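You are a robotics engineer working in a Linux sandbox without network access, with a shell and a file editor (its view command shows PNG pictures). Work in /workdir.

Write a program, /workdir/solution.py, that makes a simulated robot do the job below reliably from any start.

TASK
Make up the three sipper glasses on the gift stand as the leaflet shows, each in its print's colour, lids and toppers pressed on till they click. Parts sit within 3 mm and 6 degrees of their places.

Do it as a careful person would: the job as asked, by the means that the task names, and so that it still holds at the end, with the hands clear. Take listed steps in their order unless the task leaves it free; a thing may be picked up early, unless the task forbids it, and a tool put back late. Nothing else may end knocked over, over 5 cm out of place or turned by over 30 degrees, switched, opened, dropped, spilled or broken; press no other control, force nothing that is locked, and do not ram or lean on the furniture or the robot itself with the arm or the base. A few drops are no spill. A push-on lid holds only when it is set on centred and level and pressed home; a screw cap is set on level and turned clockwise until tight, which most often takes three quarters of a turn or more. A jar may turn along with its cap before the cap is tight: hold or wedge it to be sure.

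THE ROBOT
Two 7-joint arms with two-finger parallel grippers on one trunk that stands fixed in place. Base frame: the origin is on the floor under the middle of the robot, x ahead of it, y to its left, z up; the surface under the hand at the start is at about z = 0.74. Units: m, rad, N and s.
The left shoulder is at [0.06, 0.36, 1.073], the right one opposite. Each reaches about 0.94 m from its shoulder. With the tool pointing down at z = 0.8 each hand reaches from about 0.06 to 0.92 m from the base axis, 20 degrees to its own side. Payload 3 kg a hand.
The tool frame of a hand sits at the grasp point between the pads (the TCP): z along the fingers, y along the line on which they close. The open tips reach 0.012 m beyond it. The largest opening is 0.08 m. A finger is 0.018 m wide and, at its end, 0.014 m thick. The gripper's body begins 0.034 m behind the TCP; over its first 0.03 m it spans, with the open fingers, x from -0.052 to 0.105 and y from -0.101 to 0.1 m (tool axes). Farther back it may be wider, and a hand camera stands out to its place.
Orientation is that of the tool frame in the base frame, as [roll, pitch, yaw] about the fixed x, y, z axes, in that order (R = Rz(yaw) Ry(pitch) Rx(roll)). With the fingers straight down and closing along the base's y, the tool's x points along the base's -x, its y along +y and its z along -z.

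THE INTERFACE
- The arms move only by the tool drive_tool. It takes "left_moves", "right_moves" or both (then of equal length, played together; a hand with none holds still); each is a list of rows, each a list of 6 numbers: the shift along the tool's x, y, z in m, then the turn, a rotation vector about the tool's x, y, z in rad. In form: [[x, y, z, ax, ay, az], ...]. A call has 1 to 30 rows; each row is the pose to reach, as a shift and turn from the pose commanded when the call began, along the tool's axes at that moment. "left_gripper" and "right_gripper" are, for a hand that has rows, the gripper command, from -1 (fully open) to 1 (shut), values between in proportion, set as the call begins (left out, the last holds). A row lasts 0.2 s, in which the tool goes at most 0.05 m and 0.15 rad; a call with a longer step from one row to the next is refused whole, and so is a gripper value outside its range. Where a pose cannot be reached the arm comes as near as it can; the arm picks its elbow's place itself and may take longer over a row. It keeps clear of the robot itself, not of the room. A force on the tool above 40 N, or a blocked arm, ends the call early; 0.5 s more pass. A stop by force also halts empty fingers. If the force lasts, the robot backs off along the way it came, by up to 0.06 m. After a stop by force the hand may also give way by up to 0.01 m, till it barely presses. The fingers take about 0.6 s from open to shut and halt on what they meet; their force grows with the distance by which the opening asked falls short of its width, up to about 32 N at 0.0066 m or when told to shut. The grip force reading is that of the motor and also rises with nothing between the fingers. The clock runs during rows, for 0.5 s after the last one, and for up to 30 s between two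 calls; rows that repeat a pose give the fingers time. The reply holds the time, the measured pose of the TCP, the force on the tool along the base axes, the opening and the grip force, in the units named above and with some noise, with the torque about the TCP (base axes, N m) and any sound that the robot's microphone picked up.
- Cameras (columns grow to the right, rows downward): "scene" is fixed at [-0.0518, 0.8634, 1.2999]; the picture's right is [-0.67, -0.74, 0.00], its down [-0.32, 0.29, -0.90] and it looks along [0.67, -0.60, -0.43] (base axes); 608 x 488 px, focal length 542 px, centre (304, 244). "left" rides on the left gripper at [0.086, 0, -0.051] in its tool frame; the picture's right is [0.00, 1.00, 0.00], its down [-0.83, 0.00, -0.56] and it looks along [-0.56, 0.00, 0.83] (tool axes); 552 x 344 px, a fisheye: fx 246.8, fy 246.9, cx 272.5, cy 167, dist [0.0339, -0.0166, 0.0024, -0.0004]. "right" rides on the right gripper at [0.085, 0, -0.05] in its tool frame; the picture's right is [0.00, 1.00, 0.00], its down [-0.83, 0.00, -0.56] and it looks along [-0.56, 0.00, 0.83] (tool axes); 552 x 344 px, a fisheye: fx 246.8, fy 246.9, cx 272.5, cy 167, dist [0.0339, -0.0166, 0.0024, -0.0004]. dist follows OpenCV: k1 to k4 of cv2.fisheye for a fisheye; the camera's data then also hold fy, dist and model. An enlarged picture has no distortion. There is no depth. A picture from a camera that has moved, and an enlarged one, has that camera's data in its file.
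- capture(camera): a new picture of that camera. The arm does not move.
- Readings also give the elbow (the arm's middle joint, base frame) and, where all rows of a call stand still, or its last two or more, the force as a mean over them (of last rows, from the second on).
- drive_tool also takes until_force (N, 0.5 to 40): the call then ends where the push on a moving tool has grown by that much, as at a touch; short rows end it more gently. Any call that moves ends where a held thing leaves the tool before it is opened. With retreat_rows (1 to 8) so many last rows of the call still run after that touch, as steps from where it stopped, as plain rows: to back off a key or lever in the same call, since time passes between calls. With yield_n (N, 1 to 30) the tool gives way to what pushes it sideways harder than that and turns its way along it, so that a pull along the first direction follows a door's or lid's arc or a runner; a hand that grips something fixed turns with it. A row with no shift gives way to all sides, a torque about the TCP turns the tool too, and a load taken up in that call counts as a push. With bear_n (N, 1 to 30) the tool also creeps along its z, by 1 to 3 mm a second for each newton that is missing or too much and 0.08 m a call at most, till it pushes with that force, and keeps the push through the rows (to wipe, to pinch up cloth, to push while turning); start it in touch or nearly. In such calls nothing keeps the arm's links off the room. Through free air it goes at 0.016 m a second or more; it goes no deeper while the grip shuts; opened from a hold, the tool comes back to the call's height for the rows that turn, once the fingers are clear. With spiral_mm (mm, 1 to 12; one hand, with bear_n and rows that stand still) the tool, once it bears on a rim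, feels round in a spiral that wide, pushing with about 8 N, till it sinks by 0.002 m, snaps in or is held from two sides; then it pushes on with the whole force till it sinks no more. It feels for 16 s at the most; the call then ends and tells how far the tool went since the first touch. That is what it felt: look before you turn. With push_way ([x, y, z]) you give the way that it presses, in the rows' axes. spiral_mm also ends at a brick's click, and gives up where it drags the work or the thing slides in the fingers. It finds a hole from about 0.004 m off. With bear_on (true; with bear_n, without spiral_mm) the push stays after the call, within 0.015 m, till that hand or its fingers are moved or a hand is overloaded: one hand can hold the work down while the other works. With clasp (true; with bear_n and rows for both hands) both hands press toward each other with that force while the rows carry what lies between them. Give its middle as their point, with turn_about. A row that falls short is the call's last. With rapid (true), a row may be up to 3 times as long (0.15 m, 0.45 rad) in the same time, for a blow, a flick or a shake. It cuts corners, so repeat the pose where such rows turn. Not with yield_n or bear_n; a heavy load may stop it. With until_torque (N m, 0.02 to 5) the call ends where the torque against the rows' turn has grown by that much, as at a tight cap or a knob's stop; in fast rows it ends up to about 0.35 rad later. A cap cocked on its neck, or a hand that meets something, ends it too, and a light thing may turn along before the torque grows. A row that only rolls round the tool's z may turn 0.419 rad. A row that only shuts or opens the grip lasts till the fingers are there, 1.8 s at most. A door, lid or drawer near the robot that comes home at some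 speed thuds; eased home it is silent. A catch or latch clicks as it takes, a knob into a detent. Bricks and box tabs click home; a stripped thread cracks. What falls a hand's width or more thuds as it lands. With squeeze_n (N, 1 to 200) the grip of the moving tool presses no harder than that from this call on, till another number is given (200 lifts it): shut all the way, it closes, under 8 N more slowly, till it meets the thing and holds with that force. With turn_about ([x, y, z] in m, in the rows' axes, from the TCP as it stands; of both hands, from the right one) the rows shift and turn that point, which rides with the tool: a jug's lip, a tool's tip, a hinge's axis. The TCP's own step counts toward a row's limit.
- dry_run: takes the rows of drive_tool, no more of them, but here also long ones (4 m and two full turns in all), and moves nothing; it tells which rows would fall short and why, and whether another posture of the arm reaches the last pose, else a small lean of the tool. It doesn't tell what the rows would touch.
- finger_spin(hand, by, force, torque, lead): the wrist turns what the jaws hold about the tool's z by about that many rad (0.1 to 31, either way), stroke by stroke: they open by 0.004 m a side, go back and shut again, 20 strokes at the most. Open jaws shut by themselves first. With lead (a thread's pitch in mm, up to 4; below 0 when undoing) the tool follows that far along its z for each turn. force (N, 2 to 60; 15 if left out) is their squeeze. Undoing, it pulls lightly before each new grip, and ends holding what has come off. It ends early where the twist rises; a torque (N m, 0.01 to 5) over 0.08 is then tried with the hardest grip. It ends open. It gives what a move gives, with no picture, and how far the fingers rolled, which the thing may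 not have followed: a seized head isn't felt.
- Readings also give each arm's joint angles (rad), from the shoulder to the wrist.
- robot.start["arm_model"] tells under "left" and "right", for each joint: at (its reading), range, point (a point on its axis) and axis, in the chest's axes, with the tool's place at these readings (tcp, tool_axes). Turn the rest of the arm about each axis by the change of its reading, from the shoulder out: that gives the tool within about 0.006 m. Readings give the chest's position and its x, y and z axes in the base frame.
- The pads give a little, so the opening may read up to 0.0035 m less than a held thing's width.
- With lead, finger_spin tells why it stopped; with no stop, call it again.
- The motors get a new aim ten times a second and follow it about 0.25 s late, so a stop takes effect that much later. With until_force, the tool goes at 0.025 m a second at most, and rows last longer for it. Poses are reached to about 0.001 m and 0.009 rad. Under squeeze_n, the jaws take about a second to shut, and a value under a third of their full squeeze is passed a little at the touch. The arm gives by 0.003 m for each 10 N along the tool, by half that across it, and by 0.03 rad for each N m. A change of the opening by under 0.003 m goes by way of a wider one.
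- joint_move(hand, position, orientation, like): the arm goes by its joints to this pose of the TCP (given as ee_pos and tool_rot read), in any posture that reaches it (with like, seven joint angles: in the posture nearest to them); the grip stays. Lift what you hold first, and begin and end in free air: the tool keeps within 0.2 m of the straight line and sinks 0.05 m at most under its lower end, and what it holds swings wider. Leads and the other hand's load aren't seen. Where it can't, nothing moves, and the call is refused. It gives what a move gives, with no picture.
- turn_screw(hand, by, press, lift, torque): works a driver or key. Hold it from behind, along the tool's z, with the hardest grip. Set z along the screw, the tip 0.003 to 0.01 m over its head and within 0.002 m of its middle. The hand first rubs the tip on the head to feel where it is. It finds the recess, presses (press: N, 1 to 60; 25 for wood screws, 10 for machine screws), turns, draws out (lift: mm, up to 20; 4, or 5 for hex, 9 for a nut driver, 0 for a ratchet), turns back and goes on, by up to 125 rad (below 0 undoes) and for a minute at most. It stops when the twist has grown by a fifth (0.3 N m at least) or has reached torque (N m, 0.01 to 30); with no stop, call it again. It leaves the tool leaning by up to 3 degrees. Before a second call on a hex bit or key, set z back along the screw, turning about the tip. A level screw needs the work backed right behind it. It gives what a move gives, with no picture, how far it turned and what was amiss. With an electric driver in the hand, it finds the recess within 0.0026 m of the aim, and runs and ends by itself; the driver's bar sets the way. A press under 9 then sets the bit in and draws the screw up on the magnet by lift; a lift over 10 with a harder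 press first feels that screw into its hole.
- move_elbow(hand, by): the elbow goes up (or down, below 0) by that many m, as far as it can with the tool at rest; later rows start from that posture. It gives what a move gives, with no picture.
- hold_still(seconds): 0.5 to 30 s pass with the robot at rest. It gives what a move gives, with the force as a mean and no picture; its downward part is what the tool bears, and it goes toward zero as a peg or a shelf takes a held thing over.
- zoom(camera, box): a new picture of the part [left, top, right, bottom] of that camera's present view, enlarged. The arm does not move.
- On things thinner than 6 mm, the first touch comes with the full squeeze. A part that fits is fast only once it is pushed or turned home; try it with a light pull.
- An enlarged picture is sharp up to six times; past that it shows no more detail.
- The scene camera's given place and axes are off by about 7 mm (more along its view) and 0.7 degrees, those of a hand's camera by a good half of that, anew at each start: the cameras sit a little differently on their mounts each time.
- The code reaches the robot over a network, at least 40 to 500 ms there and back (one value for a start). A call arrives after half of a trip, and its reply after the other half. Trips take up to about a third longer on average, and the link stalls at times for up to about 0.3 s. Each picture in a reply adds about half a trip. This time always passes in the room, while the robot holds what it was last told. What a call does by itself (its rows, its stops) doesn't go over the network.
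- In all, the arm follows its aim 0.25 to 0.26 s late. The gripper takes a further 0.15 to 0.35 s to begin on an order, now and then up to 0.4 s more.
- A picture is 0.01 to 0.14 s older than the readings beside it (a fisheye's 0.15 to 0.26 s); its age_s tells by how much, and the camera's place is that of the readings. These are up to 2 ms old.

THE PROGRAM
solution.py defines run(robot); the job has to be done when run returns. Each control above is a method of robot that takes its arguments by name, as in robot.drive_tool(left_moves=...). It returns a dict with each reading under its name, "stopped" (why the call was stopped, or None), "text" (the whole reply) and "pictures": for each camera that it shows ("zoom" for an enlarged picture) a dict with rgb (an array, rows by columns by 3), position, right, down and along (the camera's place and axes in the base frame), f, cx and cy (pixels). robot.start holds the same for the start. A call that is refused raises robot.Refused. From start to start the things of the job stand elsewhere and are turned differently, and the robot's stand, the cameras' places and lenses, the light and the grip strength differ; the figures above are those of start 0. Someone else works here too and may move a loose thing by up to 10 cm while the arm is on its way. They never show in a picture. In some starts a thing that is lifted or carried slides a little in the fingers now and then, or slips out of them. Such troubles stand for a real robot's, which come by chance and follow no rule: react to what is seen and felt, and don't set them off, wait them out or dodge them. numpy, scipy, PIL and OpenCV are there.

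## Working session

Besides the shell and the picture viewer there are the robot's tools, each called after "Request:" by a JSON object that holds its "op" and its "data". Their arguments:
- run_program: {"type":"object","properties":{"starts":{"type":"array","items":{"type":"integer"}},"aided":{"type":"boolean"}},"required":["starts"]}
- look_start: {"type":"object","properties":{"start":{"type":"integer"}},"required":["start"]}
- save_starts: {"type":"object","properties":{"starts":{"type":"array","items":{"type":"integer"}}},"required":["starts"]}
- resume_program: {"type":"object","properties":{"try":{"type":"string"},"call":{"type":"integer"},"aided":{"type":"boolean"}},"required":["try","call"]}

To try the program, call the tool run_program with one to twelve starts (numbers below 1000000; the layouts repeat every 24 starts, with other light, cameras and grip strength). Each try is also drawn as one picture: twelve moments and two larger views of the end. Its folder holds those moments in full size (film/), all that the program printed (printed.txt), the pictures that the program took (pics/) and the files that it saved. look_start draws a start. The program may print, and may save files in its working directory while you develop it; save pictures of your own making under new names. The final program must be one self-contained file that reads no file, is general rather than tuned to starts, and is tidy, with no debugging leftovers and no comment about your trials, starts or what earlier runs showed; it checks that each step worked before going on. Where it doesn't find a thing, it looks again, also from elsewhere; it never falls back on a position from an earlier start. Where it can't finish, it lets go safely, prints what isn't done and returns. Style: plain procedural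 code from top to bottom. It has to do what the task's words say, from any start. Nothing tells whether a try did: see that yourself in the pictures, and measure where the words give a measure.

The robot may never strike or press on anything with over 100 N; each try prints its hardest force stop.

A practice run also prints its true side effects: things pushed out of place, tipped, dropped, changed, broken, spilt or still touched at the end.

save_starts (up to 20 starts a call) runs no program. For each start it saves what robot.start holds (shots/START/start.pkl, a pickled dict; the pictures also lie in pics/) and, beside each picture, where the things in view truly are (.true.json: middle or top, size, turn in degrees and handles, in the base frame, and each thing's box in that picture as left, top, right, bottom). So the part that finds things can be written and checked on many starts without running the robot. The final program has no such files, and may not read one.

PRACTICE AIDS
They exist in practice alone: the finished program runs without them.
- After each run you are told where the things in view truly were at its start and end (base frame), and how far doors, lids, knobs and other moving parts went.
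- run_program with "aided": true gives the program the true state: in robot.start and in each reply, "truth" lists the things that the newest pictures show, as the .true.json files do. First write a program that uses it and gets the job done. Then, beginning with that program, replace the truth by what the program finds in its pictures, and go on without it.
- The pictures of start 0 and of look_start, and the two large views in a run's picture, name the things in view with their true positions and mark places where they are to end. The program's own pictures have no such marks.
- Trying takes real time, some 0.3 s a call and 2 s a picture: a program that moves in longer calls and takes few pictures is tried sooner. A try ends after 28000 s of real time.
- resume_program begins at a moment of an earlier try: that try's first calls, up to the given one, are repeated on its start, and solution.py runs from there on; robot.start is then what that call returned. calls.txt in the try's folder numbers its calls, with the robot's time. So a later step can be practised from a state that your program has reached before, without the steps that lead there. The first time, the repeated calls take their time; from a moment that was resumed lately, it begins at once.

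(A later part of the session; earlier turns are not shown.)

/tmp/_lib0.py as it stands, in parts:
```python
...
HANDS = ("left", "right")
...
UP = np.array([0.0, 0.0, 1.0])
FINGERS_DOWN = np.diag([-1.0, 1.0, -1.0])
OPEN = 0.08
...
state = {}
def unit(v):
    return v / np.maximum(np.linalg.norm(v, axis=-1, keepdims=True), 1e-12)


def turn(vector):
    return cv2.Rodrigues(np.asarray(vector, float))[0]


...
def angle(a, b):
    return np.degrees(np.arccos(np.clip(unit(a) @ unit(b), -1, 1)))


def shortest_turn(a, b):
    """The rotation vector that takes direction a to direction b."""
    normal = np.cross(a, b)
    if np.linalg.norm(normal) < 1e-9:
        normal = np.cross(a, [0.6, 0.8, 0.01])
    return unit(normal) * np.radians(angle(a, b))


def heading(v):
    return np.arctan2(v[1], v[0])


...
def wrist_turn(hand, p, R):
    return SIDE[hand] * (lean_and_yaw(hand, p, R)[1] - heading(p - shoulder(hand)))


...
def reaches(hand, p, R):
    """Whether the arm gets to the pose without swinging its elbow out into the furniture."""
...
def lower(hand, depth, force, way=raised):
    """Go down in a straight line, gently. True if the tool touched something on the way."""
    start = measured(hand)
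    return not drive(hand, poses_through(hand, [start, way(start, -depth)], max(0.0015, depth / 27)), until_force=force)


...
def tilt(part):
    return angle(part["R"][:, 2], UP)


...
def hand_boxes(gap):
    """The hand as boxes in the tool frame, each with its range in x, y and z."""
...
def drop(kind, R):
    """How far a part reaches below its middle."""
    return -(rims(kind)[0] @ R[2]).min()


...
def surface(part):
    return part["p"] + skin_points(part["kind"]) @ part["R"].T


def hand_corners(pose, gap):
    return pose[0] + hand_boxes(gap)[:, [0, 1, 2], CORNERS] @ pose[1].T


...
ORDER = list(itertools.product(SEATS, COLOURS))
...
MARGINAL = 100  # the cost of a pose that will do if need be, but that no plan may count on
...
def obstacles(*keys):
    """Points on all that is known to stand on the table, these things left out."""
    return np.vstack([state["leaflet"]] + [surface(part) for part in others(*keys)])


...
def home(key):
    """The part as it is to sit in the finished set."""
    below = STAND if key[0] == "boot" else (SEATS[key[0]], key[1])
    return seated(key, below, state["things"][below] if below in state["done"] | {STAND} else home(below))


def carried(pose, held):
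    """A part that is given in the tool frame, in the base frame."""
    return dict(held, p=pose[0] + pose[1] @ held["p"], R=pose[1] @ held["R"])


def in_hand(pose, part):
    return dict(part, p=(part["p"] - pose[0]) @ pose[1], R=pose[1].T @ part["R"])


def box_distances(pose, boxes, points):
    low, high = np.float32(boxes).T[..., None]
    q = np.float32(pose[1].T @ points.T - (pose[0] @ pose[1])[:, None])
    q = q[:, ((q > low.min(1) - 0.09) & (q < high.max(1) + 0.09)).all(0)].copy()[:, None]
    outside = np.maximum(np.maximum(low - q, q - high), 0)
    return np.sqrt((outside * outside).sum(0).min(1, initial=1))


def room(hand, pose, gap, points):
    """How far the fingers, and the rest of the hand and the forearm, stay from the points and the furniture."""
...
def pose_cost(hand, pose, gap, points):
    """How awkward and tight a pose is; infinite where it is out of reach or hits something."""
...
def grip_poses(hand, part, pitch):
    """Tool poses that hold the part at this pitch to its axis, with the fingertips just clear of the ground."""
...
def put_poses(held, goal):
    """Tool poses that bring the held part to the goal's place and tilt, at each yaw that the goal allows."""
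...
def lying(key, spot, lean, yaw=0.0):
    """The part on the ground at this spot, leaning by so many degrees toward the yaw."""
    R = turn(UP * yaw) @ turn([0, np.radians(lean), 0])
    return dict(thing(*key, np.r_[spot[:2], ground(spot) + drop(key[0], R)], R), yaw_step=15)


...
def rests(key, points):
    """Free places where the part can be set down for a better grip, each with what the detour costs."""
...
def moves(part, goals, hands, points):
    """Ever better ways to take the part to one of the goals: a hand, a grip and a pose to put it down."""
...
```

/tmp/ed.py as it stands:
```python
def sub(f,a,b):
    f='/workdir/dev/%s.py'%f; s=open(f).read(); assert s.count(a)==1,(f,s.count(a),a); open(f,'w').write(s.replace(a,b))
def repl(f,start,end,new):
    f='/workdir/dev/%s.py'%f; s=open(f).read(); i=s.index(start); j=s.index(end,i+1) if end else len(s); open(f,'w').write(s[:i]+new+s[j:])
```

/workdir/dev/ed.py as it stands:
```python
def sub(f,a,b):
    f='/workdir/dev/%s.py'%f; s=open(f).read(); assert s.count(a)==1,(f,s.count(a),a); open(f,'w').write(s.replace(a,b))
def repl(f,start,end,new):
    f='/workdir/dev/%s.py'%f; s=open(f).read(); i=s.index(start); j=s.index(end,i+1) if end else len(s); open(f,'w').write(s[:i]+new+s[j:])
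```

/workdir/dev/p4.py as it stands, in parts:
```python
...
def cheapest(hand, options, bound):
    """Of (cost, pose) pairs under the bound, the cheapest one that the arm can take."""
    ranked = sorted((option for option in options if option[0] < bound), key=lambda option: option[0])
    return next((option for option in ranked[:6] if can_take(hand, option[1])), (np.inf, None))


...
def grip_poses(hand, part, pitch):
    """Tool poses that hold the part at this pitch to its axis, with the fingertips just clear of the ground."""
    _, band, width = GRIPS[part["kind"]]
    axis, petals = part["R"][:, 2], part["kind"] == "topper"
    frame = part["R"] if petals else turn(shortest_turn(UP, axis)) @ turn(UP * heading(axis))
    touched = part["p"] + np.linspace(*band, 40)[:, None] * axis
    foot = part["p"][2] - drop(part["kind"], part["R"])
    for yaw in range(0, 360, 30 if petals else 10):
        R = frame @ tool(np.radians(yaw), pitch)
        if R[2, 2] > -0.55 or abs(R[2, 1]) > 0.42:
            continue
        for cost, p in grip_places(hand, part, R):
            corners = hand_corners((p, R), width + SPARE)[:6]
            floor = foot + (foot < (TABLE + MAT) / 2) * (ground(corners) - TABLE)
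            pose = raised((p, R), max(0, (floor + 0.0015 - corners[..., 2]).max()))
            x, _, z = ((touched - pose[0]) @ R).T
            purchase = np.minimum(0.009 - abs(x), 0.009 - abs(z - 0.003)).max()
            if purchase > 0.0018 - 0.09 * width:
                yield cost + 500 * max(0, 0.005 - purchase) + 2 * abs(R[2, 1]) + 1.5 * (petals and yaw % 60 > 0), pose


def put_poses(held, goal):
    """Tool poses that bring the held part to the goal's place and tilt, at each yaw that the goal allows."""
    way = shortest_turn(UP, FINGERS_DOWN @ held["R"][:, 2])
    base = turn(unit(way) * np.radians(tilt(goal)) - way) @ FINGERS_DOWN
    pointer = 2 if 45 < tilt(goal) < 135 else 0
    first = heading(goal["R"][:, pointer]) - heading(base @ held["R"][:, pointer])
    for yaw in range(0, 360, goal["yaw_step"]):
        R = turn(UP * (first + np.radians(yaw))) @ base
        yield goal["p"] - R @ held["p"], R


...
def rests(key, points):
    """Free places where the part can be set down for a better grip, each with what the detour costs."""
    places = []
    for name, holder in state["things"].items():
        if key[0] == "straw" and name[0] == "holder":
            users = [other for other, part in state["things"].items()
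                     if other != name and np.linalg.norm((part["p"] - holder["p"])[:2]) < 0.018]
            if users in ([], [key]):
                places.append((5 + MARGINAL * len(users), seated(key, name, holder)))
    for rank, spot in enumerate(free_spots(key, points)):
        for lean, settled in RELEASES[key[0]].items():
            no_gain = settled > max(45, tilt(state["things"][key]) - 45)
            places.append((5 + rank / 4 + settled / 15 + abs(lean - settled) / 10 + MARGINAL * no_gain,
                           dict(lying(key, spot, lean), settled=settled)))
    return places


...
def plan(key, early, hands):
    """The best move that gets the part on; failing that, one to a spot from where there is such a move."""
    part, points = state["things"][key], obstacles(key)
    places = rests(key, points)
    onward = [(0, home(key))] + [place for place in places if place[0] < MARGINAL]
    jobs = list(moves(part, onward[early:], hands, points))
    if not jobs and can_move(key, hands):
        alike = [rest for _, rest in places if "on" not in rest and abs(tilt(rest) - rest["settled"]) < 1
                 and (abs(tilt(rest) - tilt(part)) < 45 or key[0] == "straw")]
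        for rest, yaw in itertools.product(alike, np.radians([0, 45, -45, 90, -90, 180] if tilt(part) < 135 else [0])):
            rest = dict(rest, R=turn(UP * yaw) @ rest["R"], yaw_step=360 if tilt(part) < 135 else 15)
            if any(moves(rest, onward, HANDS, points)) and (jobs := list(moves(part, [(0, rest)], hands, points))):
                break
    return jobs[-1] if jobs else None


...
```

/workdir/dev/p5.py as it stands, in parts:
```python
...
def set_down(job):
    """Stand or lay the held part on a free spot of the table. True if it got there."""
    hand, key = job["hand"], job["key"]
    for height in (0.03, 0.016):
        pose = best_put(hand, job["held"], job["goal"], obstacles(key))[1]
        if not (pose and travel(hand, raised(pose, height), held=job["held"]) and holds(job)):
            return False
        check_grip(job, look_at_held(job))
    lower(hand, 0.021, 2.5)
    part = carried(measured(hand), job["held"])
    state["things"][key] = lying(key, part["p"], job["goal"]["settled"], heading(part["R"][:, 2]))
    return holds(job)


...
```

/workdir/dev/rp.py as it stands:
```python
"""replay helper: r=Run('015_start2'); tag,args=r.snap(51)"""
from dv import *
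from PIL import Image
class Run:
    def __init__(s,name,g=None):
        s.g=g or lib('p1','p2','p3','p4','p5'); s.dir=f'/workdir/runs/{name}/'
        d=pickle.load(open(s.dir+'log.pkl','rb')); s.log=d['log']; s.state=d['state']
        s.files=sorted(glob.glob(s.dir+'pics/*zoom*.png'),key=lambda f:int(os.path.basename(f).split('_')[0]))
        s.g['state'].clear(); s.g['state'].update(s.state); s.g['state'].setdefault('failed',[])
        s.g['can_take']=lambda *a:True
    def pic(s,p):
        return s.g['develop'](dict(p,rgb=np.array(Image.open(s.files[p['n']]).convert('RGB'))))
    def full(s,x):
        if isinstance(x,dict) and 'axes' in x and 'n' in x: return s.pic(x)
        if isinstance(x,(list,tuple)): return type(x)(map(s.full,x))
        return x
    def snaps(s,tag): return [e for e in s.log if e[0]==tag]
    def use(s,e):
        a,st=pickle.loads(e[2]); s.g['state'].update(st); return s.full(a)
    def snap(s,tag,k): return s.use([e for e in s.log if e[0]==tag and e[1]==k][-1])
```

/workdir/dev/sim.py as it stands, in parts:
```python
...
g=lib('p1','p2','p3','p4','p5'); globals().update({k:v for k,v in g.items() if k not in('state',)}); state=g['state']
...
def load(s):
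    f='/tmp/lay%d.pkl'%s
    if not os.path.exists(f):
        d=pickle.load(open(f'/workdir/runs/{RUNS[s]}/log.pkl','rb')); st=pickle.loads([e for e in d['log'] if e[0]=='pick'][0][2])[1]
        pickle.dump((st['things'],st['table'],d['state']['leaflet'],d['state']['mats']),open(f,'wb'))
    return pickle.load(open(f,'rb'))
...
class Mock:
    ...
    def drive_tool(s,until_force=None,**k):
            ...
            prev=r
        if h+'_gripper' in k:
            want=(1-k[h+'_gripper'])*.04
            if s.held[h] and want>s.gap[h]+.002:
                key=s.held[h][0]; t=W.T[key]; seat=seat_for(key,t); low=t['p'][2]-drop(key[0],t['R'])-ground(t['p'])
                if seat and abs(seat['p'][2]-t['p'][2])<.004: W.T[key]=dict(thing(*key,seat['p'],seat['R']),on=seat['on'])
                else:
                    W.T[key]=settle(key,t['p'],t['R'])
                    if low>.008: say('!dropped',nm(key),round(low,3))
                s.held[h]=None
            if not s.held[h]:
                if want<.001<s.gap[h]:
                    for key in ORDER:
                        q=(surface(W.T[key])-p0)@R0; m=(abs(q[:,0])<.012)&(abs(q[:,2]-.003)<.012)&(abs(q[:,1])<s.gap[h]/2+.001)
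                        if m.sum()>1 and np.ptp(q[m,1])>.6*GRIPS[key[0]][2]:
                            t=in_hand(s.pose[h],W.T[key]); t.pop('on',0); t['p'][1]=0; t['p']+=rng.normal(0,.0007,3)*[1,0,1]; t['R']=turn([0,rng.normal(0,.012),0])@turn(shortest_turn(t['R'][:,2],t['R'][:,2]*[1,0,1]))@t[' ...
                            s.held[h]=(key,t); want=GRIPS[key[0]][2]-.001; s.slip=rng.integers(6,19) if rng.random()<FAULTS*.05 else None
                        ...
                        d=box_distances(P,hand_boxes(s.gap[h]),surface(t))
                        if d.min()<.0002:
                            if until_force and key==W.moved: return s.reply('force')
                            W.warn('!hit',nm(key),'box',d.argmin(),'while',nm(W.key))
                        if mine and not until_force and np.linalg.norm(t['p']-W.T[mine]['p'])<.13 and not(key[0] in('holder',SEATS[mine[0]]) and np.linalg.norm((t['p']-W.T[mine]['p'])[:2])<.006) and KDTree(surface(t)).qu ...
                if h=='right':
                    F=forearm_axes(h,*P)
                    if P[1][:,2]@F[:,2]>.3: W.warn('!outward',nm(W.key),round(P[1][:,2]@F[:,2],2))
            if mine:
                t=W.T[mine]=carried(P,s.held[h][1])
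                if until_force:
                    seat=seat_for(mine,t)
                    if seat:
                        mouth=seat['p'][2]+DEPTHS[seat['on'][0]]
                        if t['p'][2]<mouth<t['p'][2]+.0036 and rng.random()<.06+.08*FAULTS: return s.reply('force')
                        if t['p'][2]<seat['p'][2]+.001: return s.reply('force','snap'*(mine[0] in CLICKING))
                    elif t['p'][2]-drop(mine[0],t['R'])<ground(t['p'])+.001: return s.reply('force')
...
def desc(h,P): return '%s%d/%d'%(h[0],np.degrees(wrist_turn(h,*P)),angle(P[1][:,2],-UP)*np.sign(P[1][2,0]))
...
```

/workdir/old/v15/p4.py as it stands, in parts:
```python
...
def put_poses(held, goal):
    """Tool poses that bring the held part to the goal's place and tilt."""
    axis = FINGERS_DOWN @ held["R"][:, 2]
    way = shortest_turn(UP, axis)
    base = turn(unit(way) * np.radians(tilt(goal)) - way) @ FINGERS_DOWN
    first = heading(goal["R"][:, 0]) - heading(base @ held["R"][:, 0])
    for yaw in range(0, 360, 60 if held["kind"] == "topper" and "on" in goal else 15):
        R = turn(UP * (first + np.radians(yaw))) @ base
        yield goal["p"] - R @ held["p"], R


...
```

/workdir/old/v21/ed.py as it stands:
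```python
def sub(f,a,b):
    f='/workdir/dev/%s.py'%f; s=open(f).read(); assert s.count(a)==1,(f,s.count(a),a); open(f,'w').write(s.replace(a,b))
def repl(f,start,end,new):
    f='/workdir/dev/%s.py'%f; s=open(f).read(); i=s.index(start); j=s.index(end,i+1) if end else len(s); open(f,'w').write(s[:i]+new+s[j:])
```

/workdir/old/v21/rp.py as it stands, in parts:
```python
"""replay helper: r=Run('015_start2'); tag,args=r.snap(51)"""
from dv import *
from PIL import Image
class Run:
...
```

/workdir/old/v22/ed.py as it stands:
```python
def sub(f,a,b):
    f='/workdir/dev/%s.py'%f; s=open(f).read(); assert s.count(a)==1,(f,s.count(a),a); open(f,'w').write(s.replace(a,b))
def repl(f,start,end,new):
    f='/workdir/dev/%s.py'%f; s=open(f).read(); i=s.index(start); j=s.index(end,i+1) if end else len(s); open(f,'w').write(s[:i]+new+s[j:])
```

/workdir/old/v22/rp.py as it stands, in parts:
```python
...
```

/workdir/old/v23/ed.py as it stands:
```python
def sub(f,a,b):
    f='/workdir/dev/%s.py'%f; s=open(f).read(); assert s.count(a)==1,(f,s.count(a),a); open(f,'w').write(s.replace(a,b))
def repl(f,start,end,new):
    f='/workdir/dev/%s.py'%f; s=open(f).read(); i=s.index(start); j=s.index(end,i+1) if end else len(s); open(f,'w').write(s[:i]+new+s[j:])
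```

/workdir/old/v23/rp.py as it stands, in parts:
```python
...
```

```bash
cd /workdir; cat > /tmp/e.py <<'E'
from ed import *
sub('p4','''    way = shortest_turn(UP, FINGERS_DOWN @ held["R"][:, 2])
    base = turn(unit(way) * np.radians(tilt(goal)) - way) @ FINGERS_DOWN
''','''    axis = FINGERS_DOWN @ held["R"][:, 2]
    base = turn(turn(UP * heading(axis))[:, 1] * np.radians(tilt(goal) - angle(axis, UP))) @ FINGERS_DOWN
''')
sub('p4','''            if purchase > 0.0018 - 0.09 * width:
''','''            if purchase > 0.0018 - 0.09 * width and box_distances(pose, hand_boxes(OPEN)[6:], skin).min() > 0.003:
''')
sub('p4','''    foot = part["p"][2] - drop(part["kind"], part["R"])
''','''    skin, foot = surface(part), part["p"][2] - drop(part["kind"], part["R"])
''')
sub('p4','''    onward = [(0, home(key))] + [place for place in places if place[0] < MARGINAL]
    jobs = list(moves(part, onward[early:], hands, points))
''','''    relays = [place for place in places if place[0] < MARGINAL]
    onward = [(0, home(key))] + relays
    jobs = list(moves(part, relays if early else onward, hands, points))
''')
E
./py /tmp/e.py; (./py dev/sim.py 12 1 > /tmp/a.txt 2>&1; ./py dev/sim.py 17 1 >> /tmp/a.txt 2>&1 ) &  ./py dev/sim.py 15 1 > /tmp/b.txt 2>&1; wait; cat /tmp/a.txt /tmp/b.txt;  (./py dev/sim.py 100 22 1 0 > /tmp/a.txt 2>&1 &  ./py dev/sim.py 200 20 0 2 > /tmp/b.txt 2>&1; wait); cat /tmp/a.txt /tmp/b.txt
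```

```text
FAIL 12 L12 64s sv10 glasspi t90 l69/0>29/0 R90|glasspi t90 l29/50>0/-40|strawpu* t0 NONE[ 0.78 -0.17]|strawpu* t0 NONE[ 0.78 -0.17]|strawpu* t0 NONE[ 0.78 -0.17]|strawpu* t0 NONE[ 0.78 -0.17]|strawpu* t0 NONE[ 0.78 -0.17]|lidye t18 NONE[ 0.84 -0.19]|lidye t18 NONE[ 0.84 -0.19]|strawpu* t0 NONE[ 0.78 -0.17] 13s|strawpu* t0 NONE[ 0.78 -0.17]  
good 0 of 1
ok   17 L17 18s sv1 glasspu t90 l81/0>40/0 R90|glasspu t90 l40/40>-91/-49|lidpu t0 r-19/0>-22/0 R0  
good 1 of 1
FAIL 15 L15 102s sv10 strawpu* t0 NONE[ 0.73 -0.27] 9s|strawpu* t0 NONE[ 0.73 -0.27] 10s|strawpu* t0 NONE[ 0.73 -0.27] 9s|strawpu* t0 NONE[ 0.73 -0.27] 9s|strawpu* t0 NONE[ 0.73 -0.27] 10s|strawpu* t0 NONE[ 0.73 -0.27] 10s|strawpu* t0 NONE[ 0.73 -0.27] 10s|strawpu* t0 NONE[ 0.73 -0.27] 11s|strawpu* t0 NONE[ 0.73 -0.27] 11s  
good 0 of 1
Still running in the background as job /tmp/bash_jobs.1000/7bdc92cad501 (pid 3738).
```

```bash
cd /workdir; cat /tmp/a.txt /tmp/b.txt; ls /tmp/bash_jobs.1000/7bdc92cad501
```

```text
FAIL 110 L10 100s sv10 strawye* t0 NONE[ 0.71 -0.17] 9s|strawye* t0 NONE[ 0.71 -0.17] 9s|strawye* t0 NONE[ 0.71 -0.17] 9s|strawye* t0 NONE[ 0.71 -0.17] 9s|strawye* t0 NONE[ 0.71 -0.17] 9s|strawye* t0 NONE[ 0.71 -0.17] 9s|strawye* t0 NONE[ 0.71 -0.17] 9s|strawye* t0 NONE[ 0.71 -0.17] 9s|strawye* t0 NONE[ 0.71 -0.17] 10s  
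FAIL 112 L12 18s sv3 bootpu t0 NONE[0.57 0.55]|bootpu t0 NONE[0.57 0.55]|bootpu t0 NONE[0.57 0.55]  
good 20 of 22
ok   203 L3 20s sv3 !aside glasspu|slide glassye|slide lidye  
ok   208 L8 15s sv2 !aside glasspu  
FAIL 212 L12 62s sv10 glasspi t90 l69/0>29/0 R90|glasspi t89 l29/49>0/-40|strawpu* t0 NONE[ 0.78 -0.17]|strawpu* t0 NONE[ 0.78 -0.17]|strawpu* t0 NONE[ 0.78 -0.17]|strawpu* t0 NONE[ 0.78 -0.17]|strawpu* t0 NONE[ 0.78 -0.17]|strawpu* t0 NONE[ 0.78 -0.17]|lidye t18 NONE[ 0.84 -0.19]|strawpu* t0 NONE[ 0.78 -0.17]|lidye t18 NONE[ 0.84 -0.19]  
ok   213 L13 20s sv6 !aside bootpi|slide strawye  
ok   214 L14 17s sv3 !aside bootpi  
FAIL 215 L15 107s sv10 slide bootpu|strawpu* t0 NONE[ 0.73 -0.27] 10s|strawpu* t0 NONE[ 0.73 -0.27] 10s|strawpu* t0 NONE[ 0.73 -0.27] 10s|strawpu* t0 NONE[ 0.73 -0.27] 10s|strawpu* t0 NONE[ 0.73 -0.27] 11s|strawpu* t0 NONE[ 0.73 -0.27] 9s|strawpu* t0 NONE[ 0.73 -0.27] 9s|strawpu* t0 NONE[ 0.73 -0.27] 9s|strawpu* t0 NONE[ 0.73 -0.27] 11s  
ok   219 L19 21s sv3 !aside topperpu  
good 18 of 20
pid
rc
stderr
stdout
waiter
```

```bash
cd /workdir; cat > /tmp/t.py <<'E'
import sys; sys.argv=['x']
from sim import *
for lay in (12,15):
    T,table,leaf,mats=load(lay); state.update(things=T,table=table,leaflet=leaf,mats=mats,failed=[],done=set()); g['can_take']=lambda *a:True
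    for k in ORDER[:8]: T[k]=home(k); state['done'].add(k)
    key=('straw','purple'); part=T[key]; points=obstacles(key); places=rests(key,points); onward=[(0,home(key))]
    for _,rest in places:
        if 'on' in rest: continue
        o=[]
        for yaw in np.radians([0,45,-45,90,-90,135,-135,180]):
            r=dict(rest,R=turn(UP*yaw)@rest['R'],yaw_step=360)
            a=list(moves(r,onward,HANDS,points)); b=list(moves(part,[(0,r)],HANDS,points)); o.append('%d:%s%s'%(np.degrees(yaw),a[-1]['hand'][0] if a else '-',b[-1]['hand'][0].upper() if b else '-'))
        print(lay,rest['p'].round(2),*o)
    P=[(pitch,c,pose) for pitch in (-50,-40,-30,30,40,50) for c,pose in grip_poses('right',part,pitch)]
    print([(pitch,int(np.degrees(wrist_turn('right',*pose)))) for pitch,c,pose in P if pose_cost('right',pose,.019,points)<100][::3])
    r=dict([x for _,x in places if 'on' not in x][0]); pitch,c,pose=[x for x in P if x[0]==-40][0]; held=in_hand(pose,part)
    for put in list(put_poses(held,r))[::4]: print(put[0].round(3),put[1][:,2].round(2),hand_corners(put,.019)[:6,:,2].min().round(4),room('right',put,.019,points))
E
./py /tmp/t.py
```

```text
([array([0.33, 0.23, 0.76]), array([0.29, 0.1 , 0.76]), array([0.28, 0.1 , 0.76])], array([0.051, 0.052, 0.094]))
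([array([0.21, 0.25, 0.35]), array([0.12, 0.12, 0.35]), array([0.1 , 0.09, 0.35])], array([0.057, 0.064, 0.043]))
([array([0.2 , 0.2 , 0.39]), array([0.12, 0.1 , 0.39]), array([0.1 , 0.08, 0.39])], array([0.049, 0.05 , 0.037]))
([array([0.28, 0.25, 0.88]), array([0.13, 0.12, 0.88]), array([0.09, 0.08, 0.88])], array([0.079, 0.061, 0.043]))Traceback (most recent call last):
  File "/tmp/t.py", line 4, in <module>
    T,table,leaf,mats=load(lay); state.update(things=T,table=table,leaflet=leaf,mats=mats,failed=[],done=set()); g['can_take']=lambda *a:True
                      ^^^^
NameError: name 'load' is not defined. Did you mean: 'float'?
```

```bash
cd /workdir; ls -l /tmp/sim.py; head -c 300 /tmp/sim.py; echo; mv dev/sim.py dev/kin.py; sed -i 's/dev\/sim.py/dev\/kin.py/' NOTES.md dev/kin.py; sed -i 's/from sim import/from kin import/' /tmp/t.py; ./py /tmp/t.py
```

```text
-rw-r--r-- 1 agent agent 1420 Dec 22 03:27 /tmp/sim.py
import numpy as np,sys
sys.path.insert(0,'/workdir/dev')
from base0 import *
def cov(views):
    J=[]
    for yaw,pitch,zt,u,v in views:
        R=tool(yaw,pitch); Rc=R@CAMR
        d=np.array([np.sin(np.radians(u)),np.sin(np.radians(v)),0]); d[2]=np.sqrt(1-d@d)
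        dw=Rc@d; zc=zt+(R@CAM)[2]; L=
12 [0.55 0.07 0.74] 0:-- 45:-- -45:l- 90:-- -90:l- 135:-- -135:l- 180:--
12 [0.77 0.45 0.75] 0:-- 45:-- -45:-- 90:l- -90:l- 135:-- -135:l- 180:l-
12 [ 0.65 -0.05  0.75] 0:-- 45:-- -45:-- 90:-- -90:-- 135:l- -135:-- 180:l-
12 [0.67 0.43 0.75] 0:-- 45:l- -45:l- 90:l- -90:l- 135:-- -135:l- 180:--
[(-50, 61), (-50, -98), (-50, 100), (-40, 61), (-40, 31), (-40, -28), (-40, -98), (-30, 81), (-30, 51), (-30, -8), (-30, -38), (-30, -68), (-30, -98), (-30, 91), (30, -68), (30, -88), (30, -118), (30, -148), (30, -178), (30, 101), (40, -78), (40, -118), (40, -158), (40, 101), (50, 81), (50, -88), (50, -138)]
[0.606 0.07  0.744] [-0.77  0.   -0.64] 0.7296 (np.float32(0.018121192), np.float64(-0.00678212543972434))
[0.578 0.118 0.744] [-0.38 -0.66 -0.64] 0.7296 (np.float32(0.028868543), np.float64(-0.00678212543972434))
[0.522 0.118 0.744] [ 0.38 -0.66 -0.64] 0.7296 (np.float32(0.10364869), np.float64(-0.00678212543972434))
[0.494 0.07  0.744] [ 0.77 -0.   -0.64] 0.7296 (np.float32(0.18526882), np.float64(-0.00678212543972434))
[0.522 0.022 0.744] [ 0.38  0.66 -0.64] 0.7296 (np.float32(0.15207152), np.float64(-0.00678212543972434))
[0.578 0.022 0.744] [-0.38  0.66 -0.64] 0.7296 (np.float32(0.09033026), np.float32(-0.030958293))
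15 [0.51 0.03 0.74] 0:-- 45:-- -45:-- 90:r- -90:l- 135:r- -135:l- 180:l-
15 [0.61 0.37 0.75] 0:l- 45:l- -45:-- 90:l- -90:-- 135:-- -135:r- 180:--
15 [ 0.77 -0.43  0.74] 0:-- 45:-- -45:-- 90:-- -90:-- 135:-- -135:-- 180:--
15 [0.51 0.11 0.74] 0:-- 45:-- -45:-- 90:-- -90:l- 135:r- -135:l- 180:r-
15 [0.69 0.39 0.75] 0:l- 45:l- -45:l- 90:l- -90:l- 135:-- -135:l- 180:--
15 [ 0.69 -0.47  0.74] 0:-- 45:r- -45:-- 90:-- -90:-- 135:-- -135:-- 180:--
[(-50, -117), (-50, 92), (-50, 42), (-40, -127), (-40, 102), (-40, 62), (-40, 32), (-30, -87), (-30, -117), (-30, -147), (-30, -167), (-30, -187), (-30, 102), (-30, 72), (-30, 42), (30, 2), (30, -17), (30, -47), (30, -77), (30, -107), (30, -137), (30, -167), (30, -197), (30, 72), (30, 42), (30, 12), (40, -47), (40, -77), (40, -117), (40, 72), (40, 42), (50, -67), (50, -97), (50, 62)]
[0.566 0.03  0.744] [-0.77  0.   -0.64] 0.7296 (np.float32(0.017283197), np.float64(-0.006782125439723563))
[0.538 0.078 0.744] [-0.38 -0.66 -0.64] 0.7296 (np.float32(0.02899066), np.float64(-0.006782125439723563))
[0.482 0.078 0.744] [ 0.38 -0.66 -0.64] 0.7296 (np.float32(0.1035146), np.float64(-0.006782125439723563))
[0.454 0.03  0.744] [ 0.77 -0.   -0.64] 0.7296 (np.float32(0.17838338), np.float64(-0.006782125439723563))
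[ 0.482 -0.018  0.744] [ 0.38  0.66 -0.64] 0.7296 (np.float32(0.10762183), np.float64(-0.006782125439723563))
[ 0.538 -0.018  0.744] [-0.38  0.66 -0.64] 0.7296 (np.float32(0.032560837), np.float64(-0.01578212543972357))
```

```bash
cd /workdir; cat > /tmp/e.py <<'E'
from ed import *
sub('p4','''            places.append((5 + rank / 4 + settled / 15 + abs(lean - settled) / 10 + MARGINAL * no_gain,
                           dict(lying(key, spot, lean), settled=settled)))
''','''            rest = dict(lying(key, spot, lean), settled=settled)
            rest["p"][2] += 0.014 * (key[0] == "straw")  # the fingertips may reach the table before a straw does
            places.append((5 + rank / 4 + settled / 15 + abs(lean - settled) / 10 + MARGINAL * no_gain, rest))
''')
sub('p5','lower(hand, 0.021, 2.5)','lower(hand, 0.035, 2.5)')
E
./py /tmp/e.py; sed -i "s/if low>.008: say/if low>.008+.006*(key[0]=='straw'): say/; s/if mine:$/if until_force and hand_corners(P,s.gap[h])[:6,:,2].min()<ground(P[0])+.0005: return s.reply('force')\n            if mine:/" dev/kin.py; (./py dev/kin.py 12 1 > /tmp/a.txt 2>&1; ./py dev/kin.py 110 1 1 0 - v | grep straw >> /tmp/a.txt 2>&1 ) &  ./py dev/kin.py 15 1 > /tmp/b.txt 2>&1;  ./py dev/kin.py 112 1 1 0 - v >> /tmp/b.txt; wait; cat /tmp/a.txt /tmp/b.txt
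```

```text
FAIL 12 L12 89s sv10 glasspi t90 l69/0>29/0 R90|glasspi t90 l29/50>0/-40|strawpu* t0 NONE[ 0.78 -0.17]|strawpu* t0 NONE[ 0.78 -0.17]|strawpu* t0 NONE[ 0.78 -0.17]|strawpu* t0 NONE[ 0.78 -0.17]|strawpu* t0 NONE[ 0.78 -0.17] 17s|strawpu* t0 NONE[ 0.78 -0.17]|lidye t18 NONE[ 0.84 -0.19]|strawpu* t0 NONE[ 0.78 -0.17] 13s|strawpu* t0 NONE[ 0.78 -0.17]  
good 0 of 1
strawye* t0 NONE[ 0.71 -0.17] 10s
strawye* t0 NONE[ 0.71 -0.17] 10s
strawye* t0 NONE[ 0.71 -0.17] 10s
strawye* t0 NONE[ 0.71 -0.17] 9s
strawye* t0 NONE[ 0.71 -0.17] 10s
strawye* t0 NONE[ 0.71 -0.17] 9s
strawye* t0 NONE[ 0.71 -0.17] 11s
strawye* t0 NONE[ 0.71 -0.17] 11s
strawye* t0 NONE[ 0.71 -0.17] 11s
FAIL 110 L10 108s sv10 otpi t0 l-18/0>-57/0|bootye t0 l-19/0>-2/0|glasspu t0 l-13/-19>-15/-19|glasspi t0 l-22/0>-20/0|glassye t0 l5/0>-14/0|strawye* t0 NONE[ 0.71 -0.17] 10s|strawye* t0 NONE[ 0.71 -0.17] 10s|strawye* t0 NONE[ 0.71 -0.17] 10s|strawye* t0 NONE[ 0.71 -0.17] 9s|strawye* t0 NONE[ 0.71 -0.17] 10s|strawye* t0 NONE[ 0.71 -0.17] 9s|strawye* t0 NONE[ 0.71 -0.17] 11s|strawye* t0 NONE[ 0.71 -0.17] 11s|strawye* t0 NONE[ 0.71 -0.17] 11s  
FAIL 15 L15 111s sv10 strawpu* t0 NONE[ 0.73 -0.27] 10s|strawpu* t0 NONE[ 0.73 -0.27] 11s|strawpu* t0 NONE[ 0.73 -0.27] 10s|strawpu* t0 NONE[ 0.73 -0.27] 10s|strawpu* t0 NONE[ 0.73 -0.27] 11s|strawpu* t0 NONE[ 0.73 -0.27] 10s|strawpu* t0 NONE[ 0.73 -0.27] 11s|strawpu* t0 NONE[ 0.73 -0.27] 10s|strawpu* t0 NONE[ 0.73 -0.27] 10s  
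good 0 of 1
bootpu t0 NONE[0.57 0.55] 
bootpu t0 NONE[0.57 0.55] 
bootpu t0 NONE[0.57 0.55] 
FAIL 112 L12 17s sv3 bootpu t0 NONE[0.57 0.55]|bootpu t0 NONE[0.57 0.55]|bootpu t0 NONE[0.57 0.55]  
good 0 of 1
```

```bash
cd /workdir; cat > /tmp/t.py <<'E'
import sys; sys.argv=['x']
from kin import *
for lay in (12,15):
    T,table,leaf,mats=load(lay); state.update(things=T,table=table,leaflet=leaf,mats=mats,failed=[],done=set()); g['can_take']=lambda *a:True
    for k in ORDER[:8]: T[k]=home(k); state['done'].add(k)
    key=('straw','purple'); part=T[key]; points=obstacles(key); places=rests(key,points); onward=[(0,home(key))]
    for _,r in places:
        if 'on' in r: continue
        b=list(moves(part,[(0,r)],HANDS,points)); print(lay,r['p'].round(2),b and (desc('right',b[-1]['pose']),desc('right',b[-1]['put']),int(np.degrees(heading(carried(b[-1]['put'],in_hand(b[-1]['pose'],part))['R'][:,2])))))
    P=[(pitch,c,pose) for pitch in (-50,-40,-30,30,40,50) for c,pose in grip_poses('right',part,pitch)]
    r=dict([x for _,x in places if 'on' not in x][0])
    for pp in (-50,40):
      pitch,c,pose=[x for x in P if x[0]==pp][0]; held=in_hand(pose,part); print(held['p'])
      for put in list(put_poses(held,r))[::4]: print(put[0].round(3),put[1][:,2].round(2),hand_corners(put,.019)[:6,:,2].min().round(4),np.round(room('right',put,.019,points),3),reaches('right',*put))
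E
./py /tmp/t.py
```

```text
12 [0.55 0.07 0.76] []
12 [0.77 0.45 0.77] []
12 [ 0.65 -0.05  0.77] []
12 [0.67 0.43 0.77] []
[0.0429 0.     0.036 ]
[0.606 0.07  0.758] [-0.64  0.   -0.77] 0.7433 [0.032 0.   ] False
[0.578 0.118 0.758] [-0.32 -0.56 -0.77] 0.7433 [0.037 0.   ] False
[0.522 0.118 0.758] [ 0.32 -0.56 -0.77] 0.7433 [0.104 0.019] True
[0.494 0.07  0.758] [ 0.64 -0.   -0.77] 0.7433 [0.173 0.019] False
[0.522 0.022 0.758] [ 0.32  0.56 -0.77] 0.7433 [0.139 0.019] False
[0.578 0.022 0.758] [-0.32  0.56 -0.77] 0.7433 [ 0.091 -0.   ] True
[-0.036   0.      0.0429]
[0.606 0.07  0.758] [-0.77  0.   -0.64] 0.7436 [ 0.027 -0.029] False
[0.578 0.118 0.758] [-0.38 -0.66 -0.64] 0.7436 [ 0.035 -0.029] False
[0.522 0.118 0.758] [ 0.38 -0.66 -0.64] 0.7436 [ 0.104 -0.029] True
[0.494 0.07  0.758] [ 0.77 -0.   -0.64] 0.7436 [ 1.    -0.029] False
[0.522 0.022 0.758] [ 0.38  0.66 -0.64] 0.7436 [ 0.152 -0.029] False
[0.578 0.022 0.758] [-0.38  0.66 -0.64] 0.7436 [ 0.092 -0.038] True
15 [0.51 0.03 0.76] []
15 [0.61 0.37 0.77] []
15 [ 0.77 -0.43  0.76] []
15 [0.51 0.11 0.76] []
15 [0.69 0.39 0.77] []
15 [ 0.69 -0.47  0.76] []
[ 0.0429 -0.      0.036 ]
[0.566 0.03  0.758] [-0.64  0.   -0.77] 0.7433 [0.031 0.   ] True
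[0.538 0.078 0.758] [-0.32 -0.56 -0.77] 0.7433 [0.038 0.   ] False
[0.482 0.078 0.758] [ 0.32 -0.56 -0.77] 0.7433 [0.105 0.019] True
[0.454 0.03  0.758] [ 0.64 -0.   -0.77] 0.7433 [0.17  0.019] False
[ 0.482 -0.018  0.758] [ 0.32  0.56 -0.77] 0.7433 [0.108 0.019] False
[ 0.538 -0.018  0.758] [-0.32  0.56 -0.77] 0.7433 [0.041 0.   ] True
[-0.041   0.      0.0411]
[0.568 0.03  0.753] [-0.77  0.   -0.64] 0.7387 [ 0.021 -0.034] False
[0.539 0.08  0.753] [-0.38 -0.66 -0.64] 0.7387 [ 0.031 -0.034] False
[0.481 0.08  0.753] [ 0.38 -0.66 -0.64] 0.7387 [ 0.105 -0.034] True
[0.452 0.03  0.753] [ 0.77 -0.   -0.64] 0.7387 [ 1.    -0.034] False
[ 0.481 -0.02   0.753] [ 0.38  0.66 -0.64] 0.7387 [ 0.108 -0.034] False
[ 0.539 -0.02   0.753] [-0.38  0.66 -0.64] 0.7387 [ 0.035 -0.043] True
```

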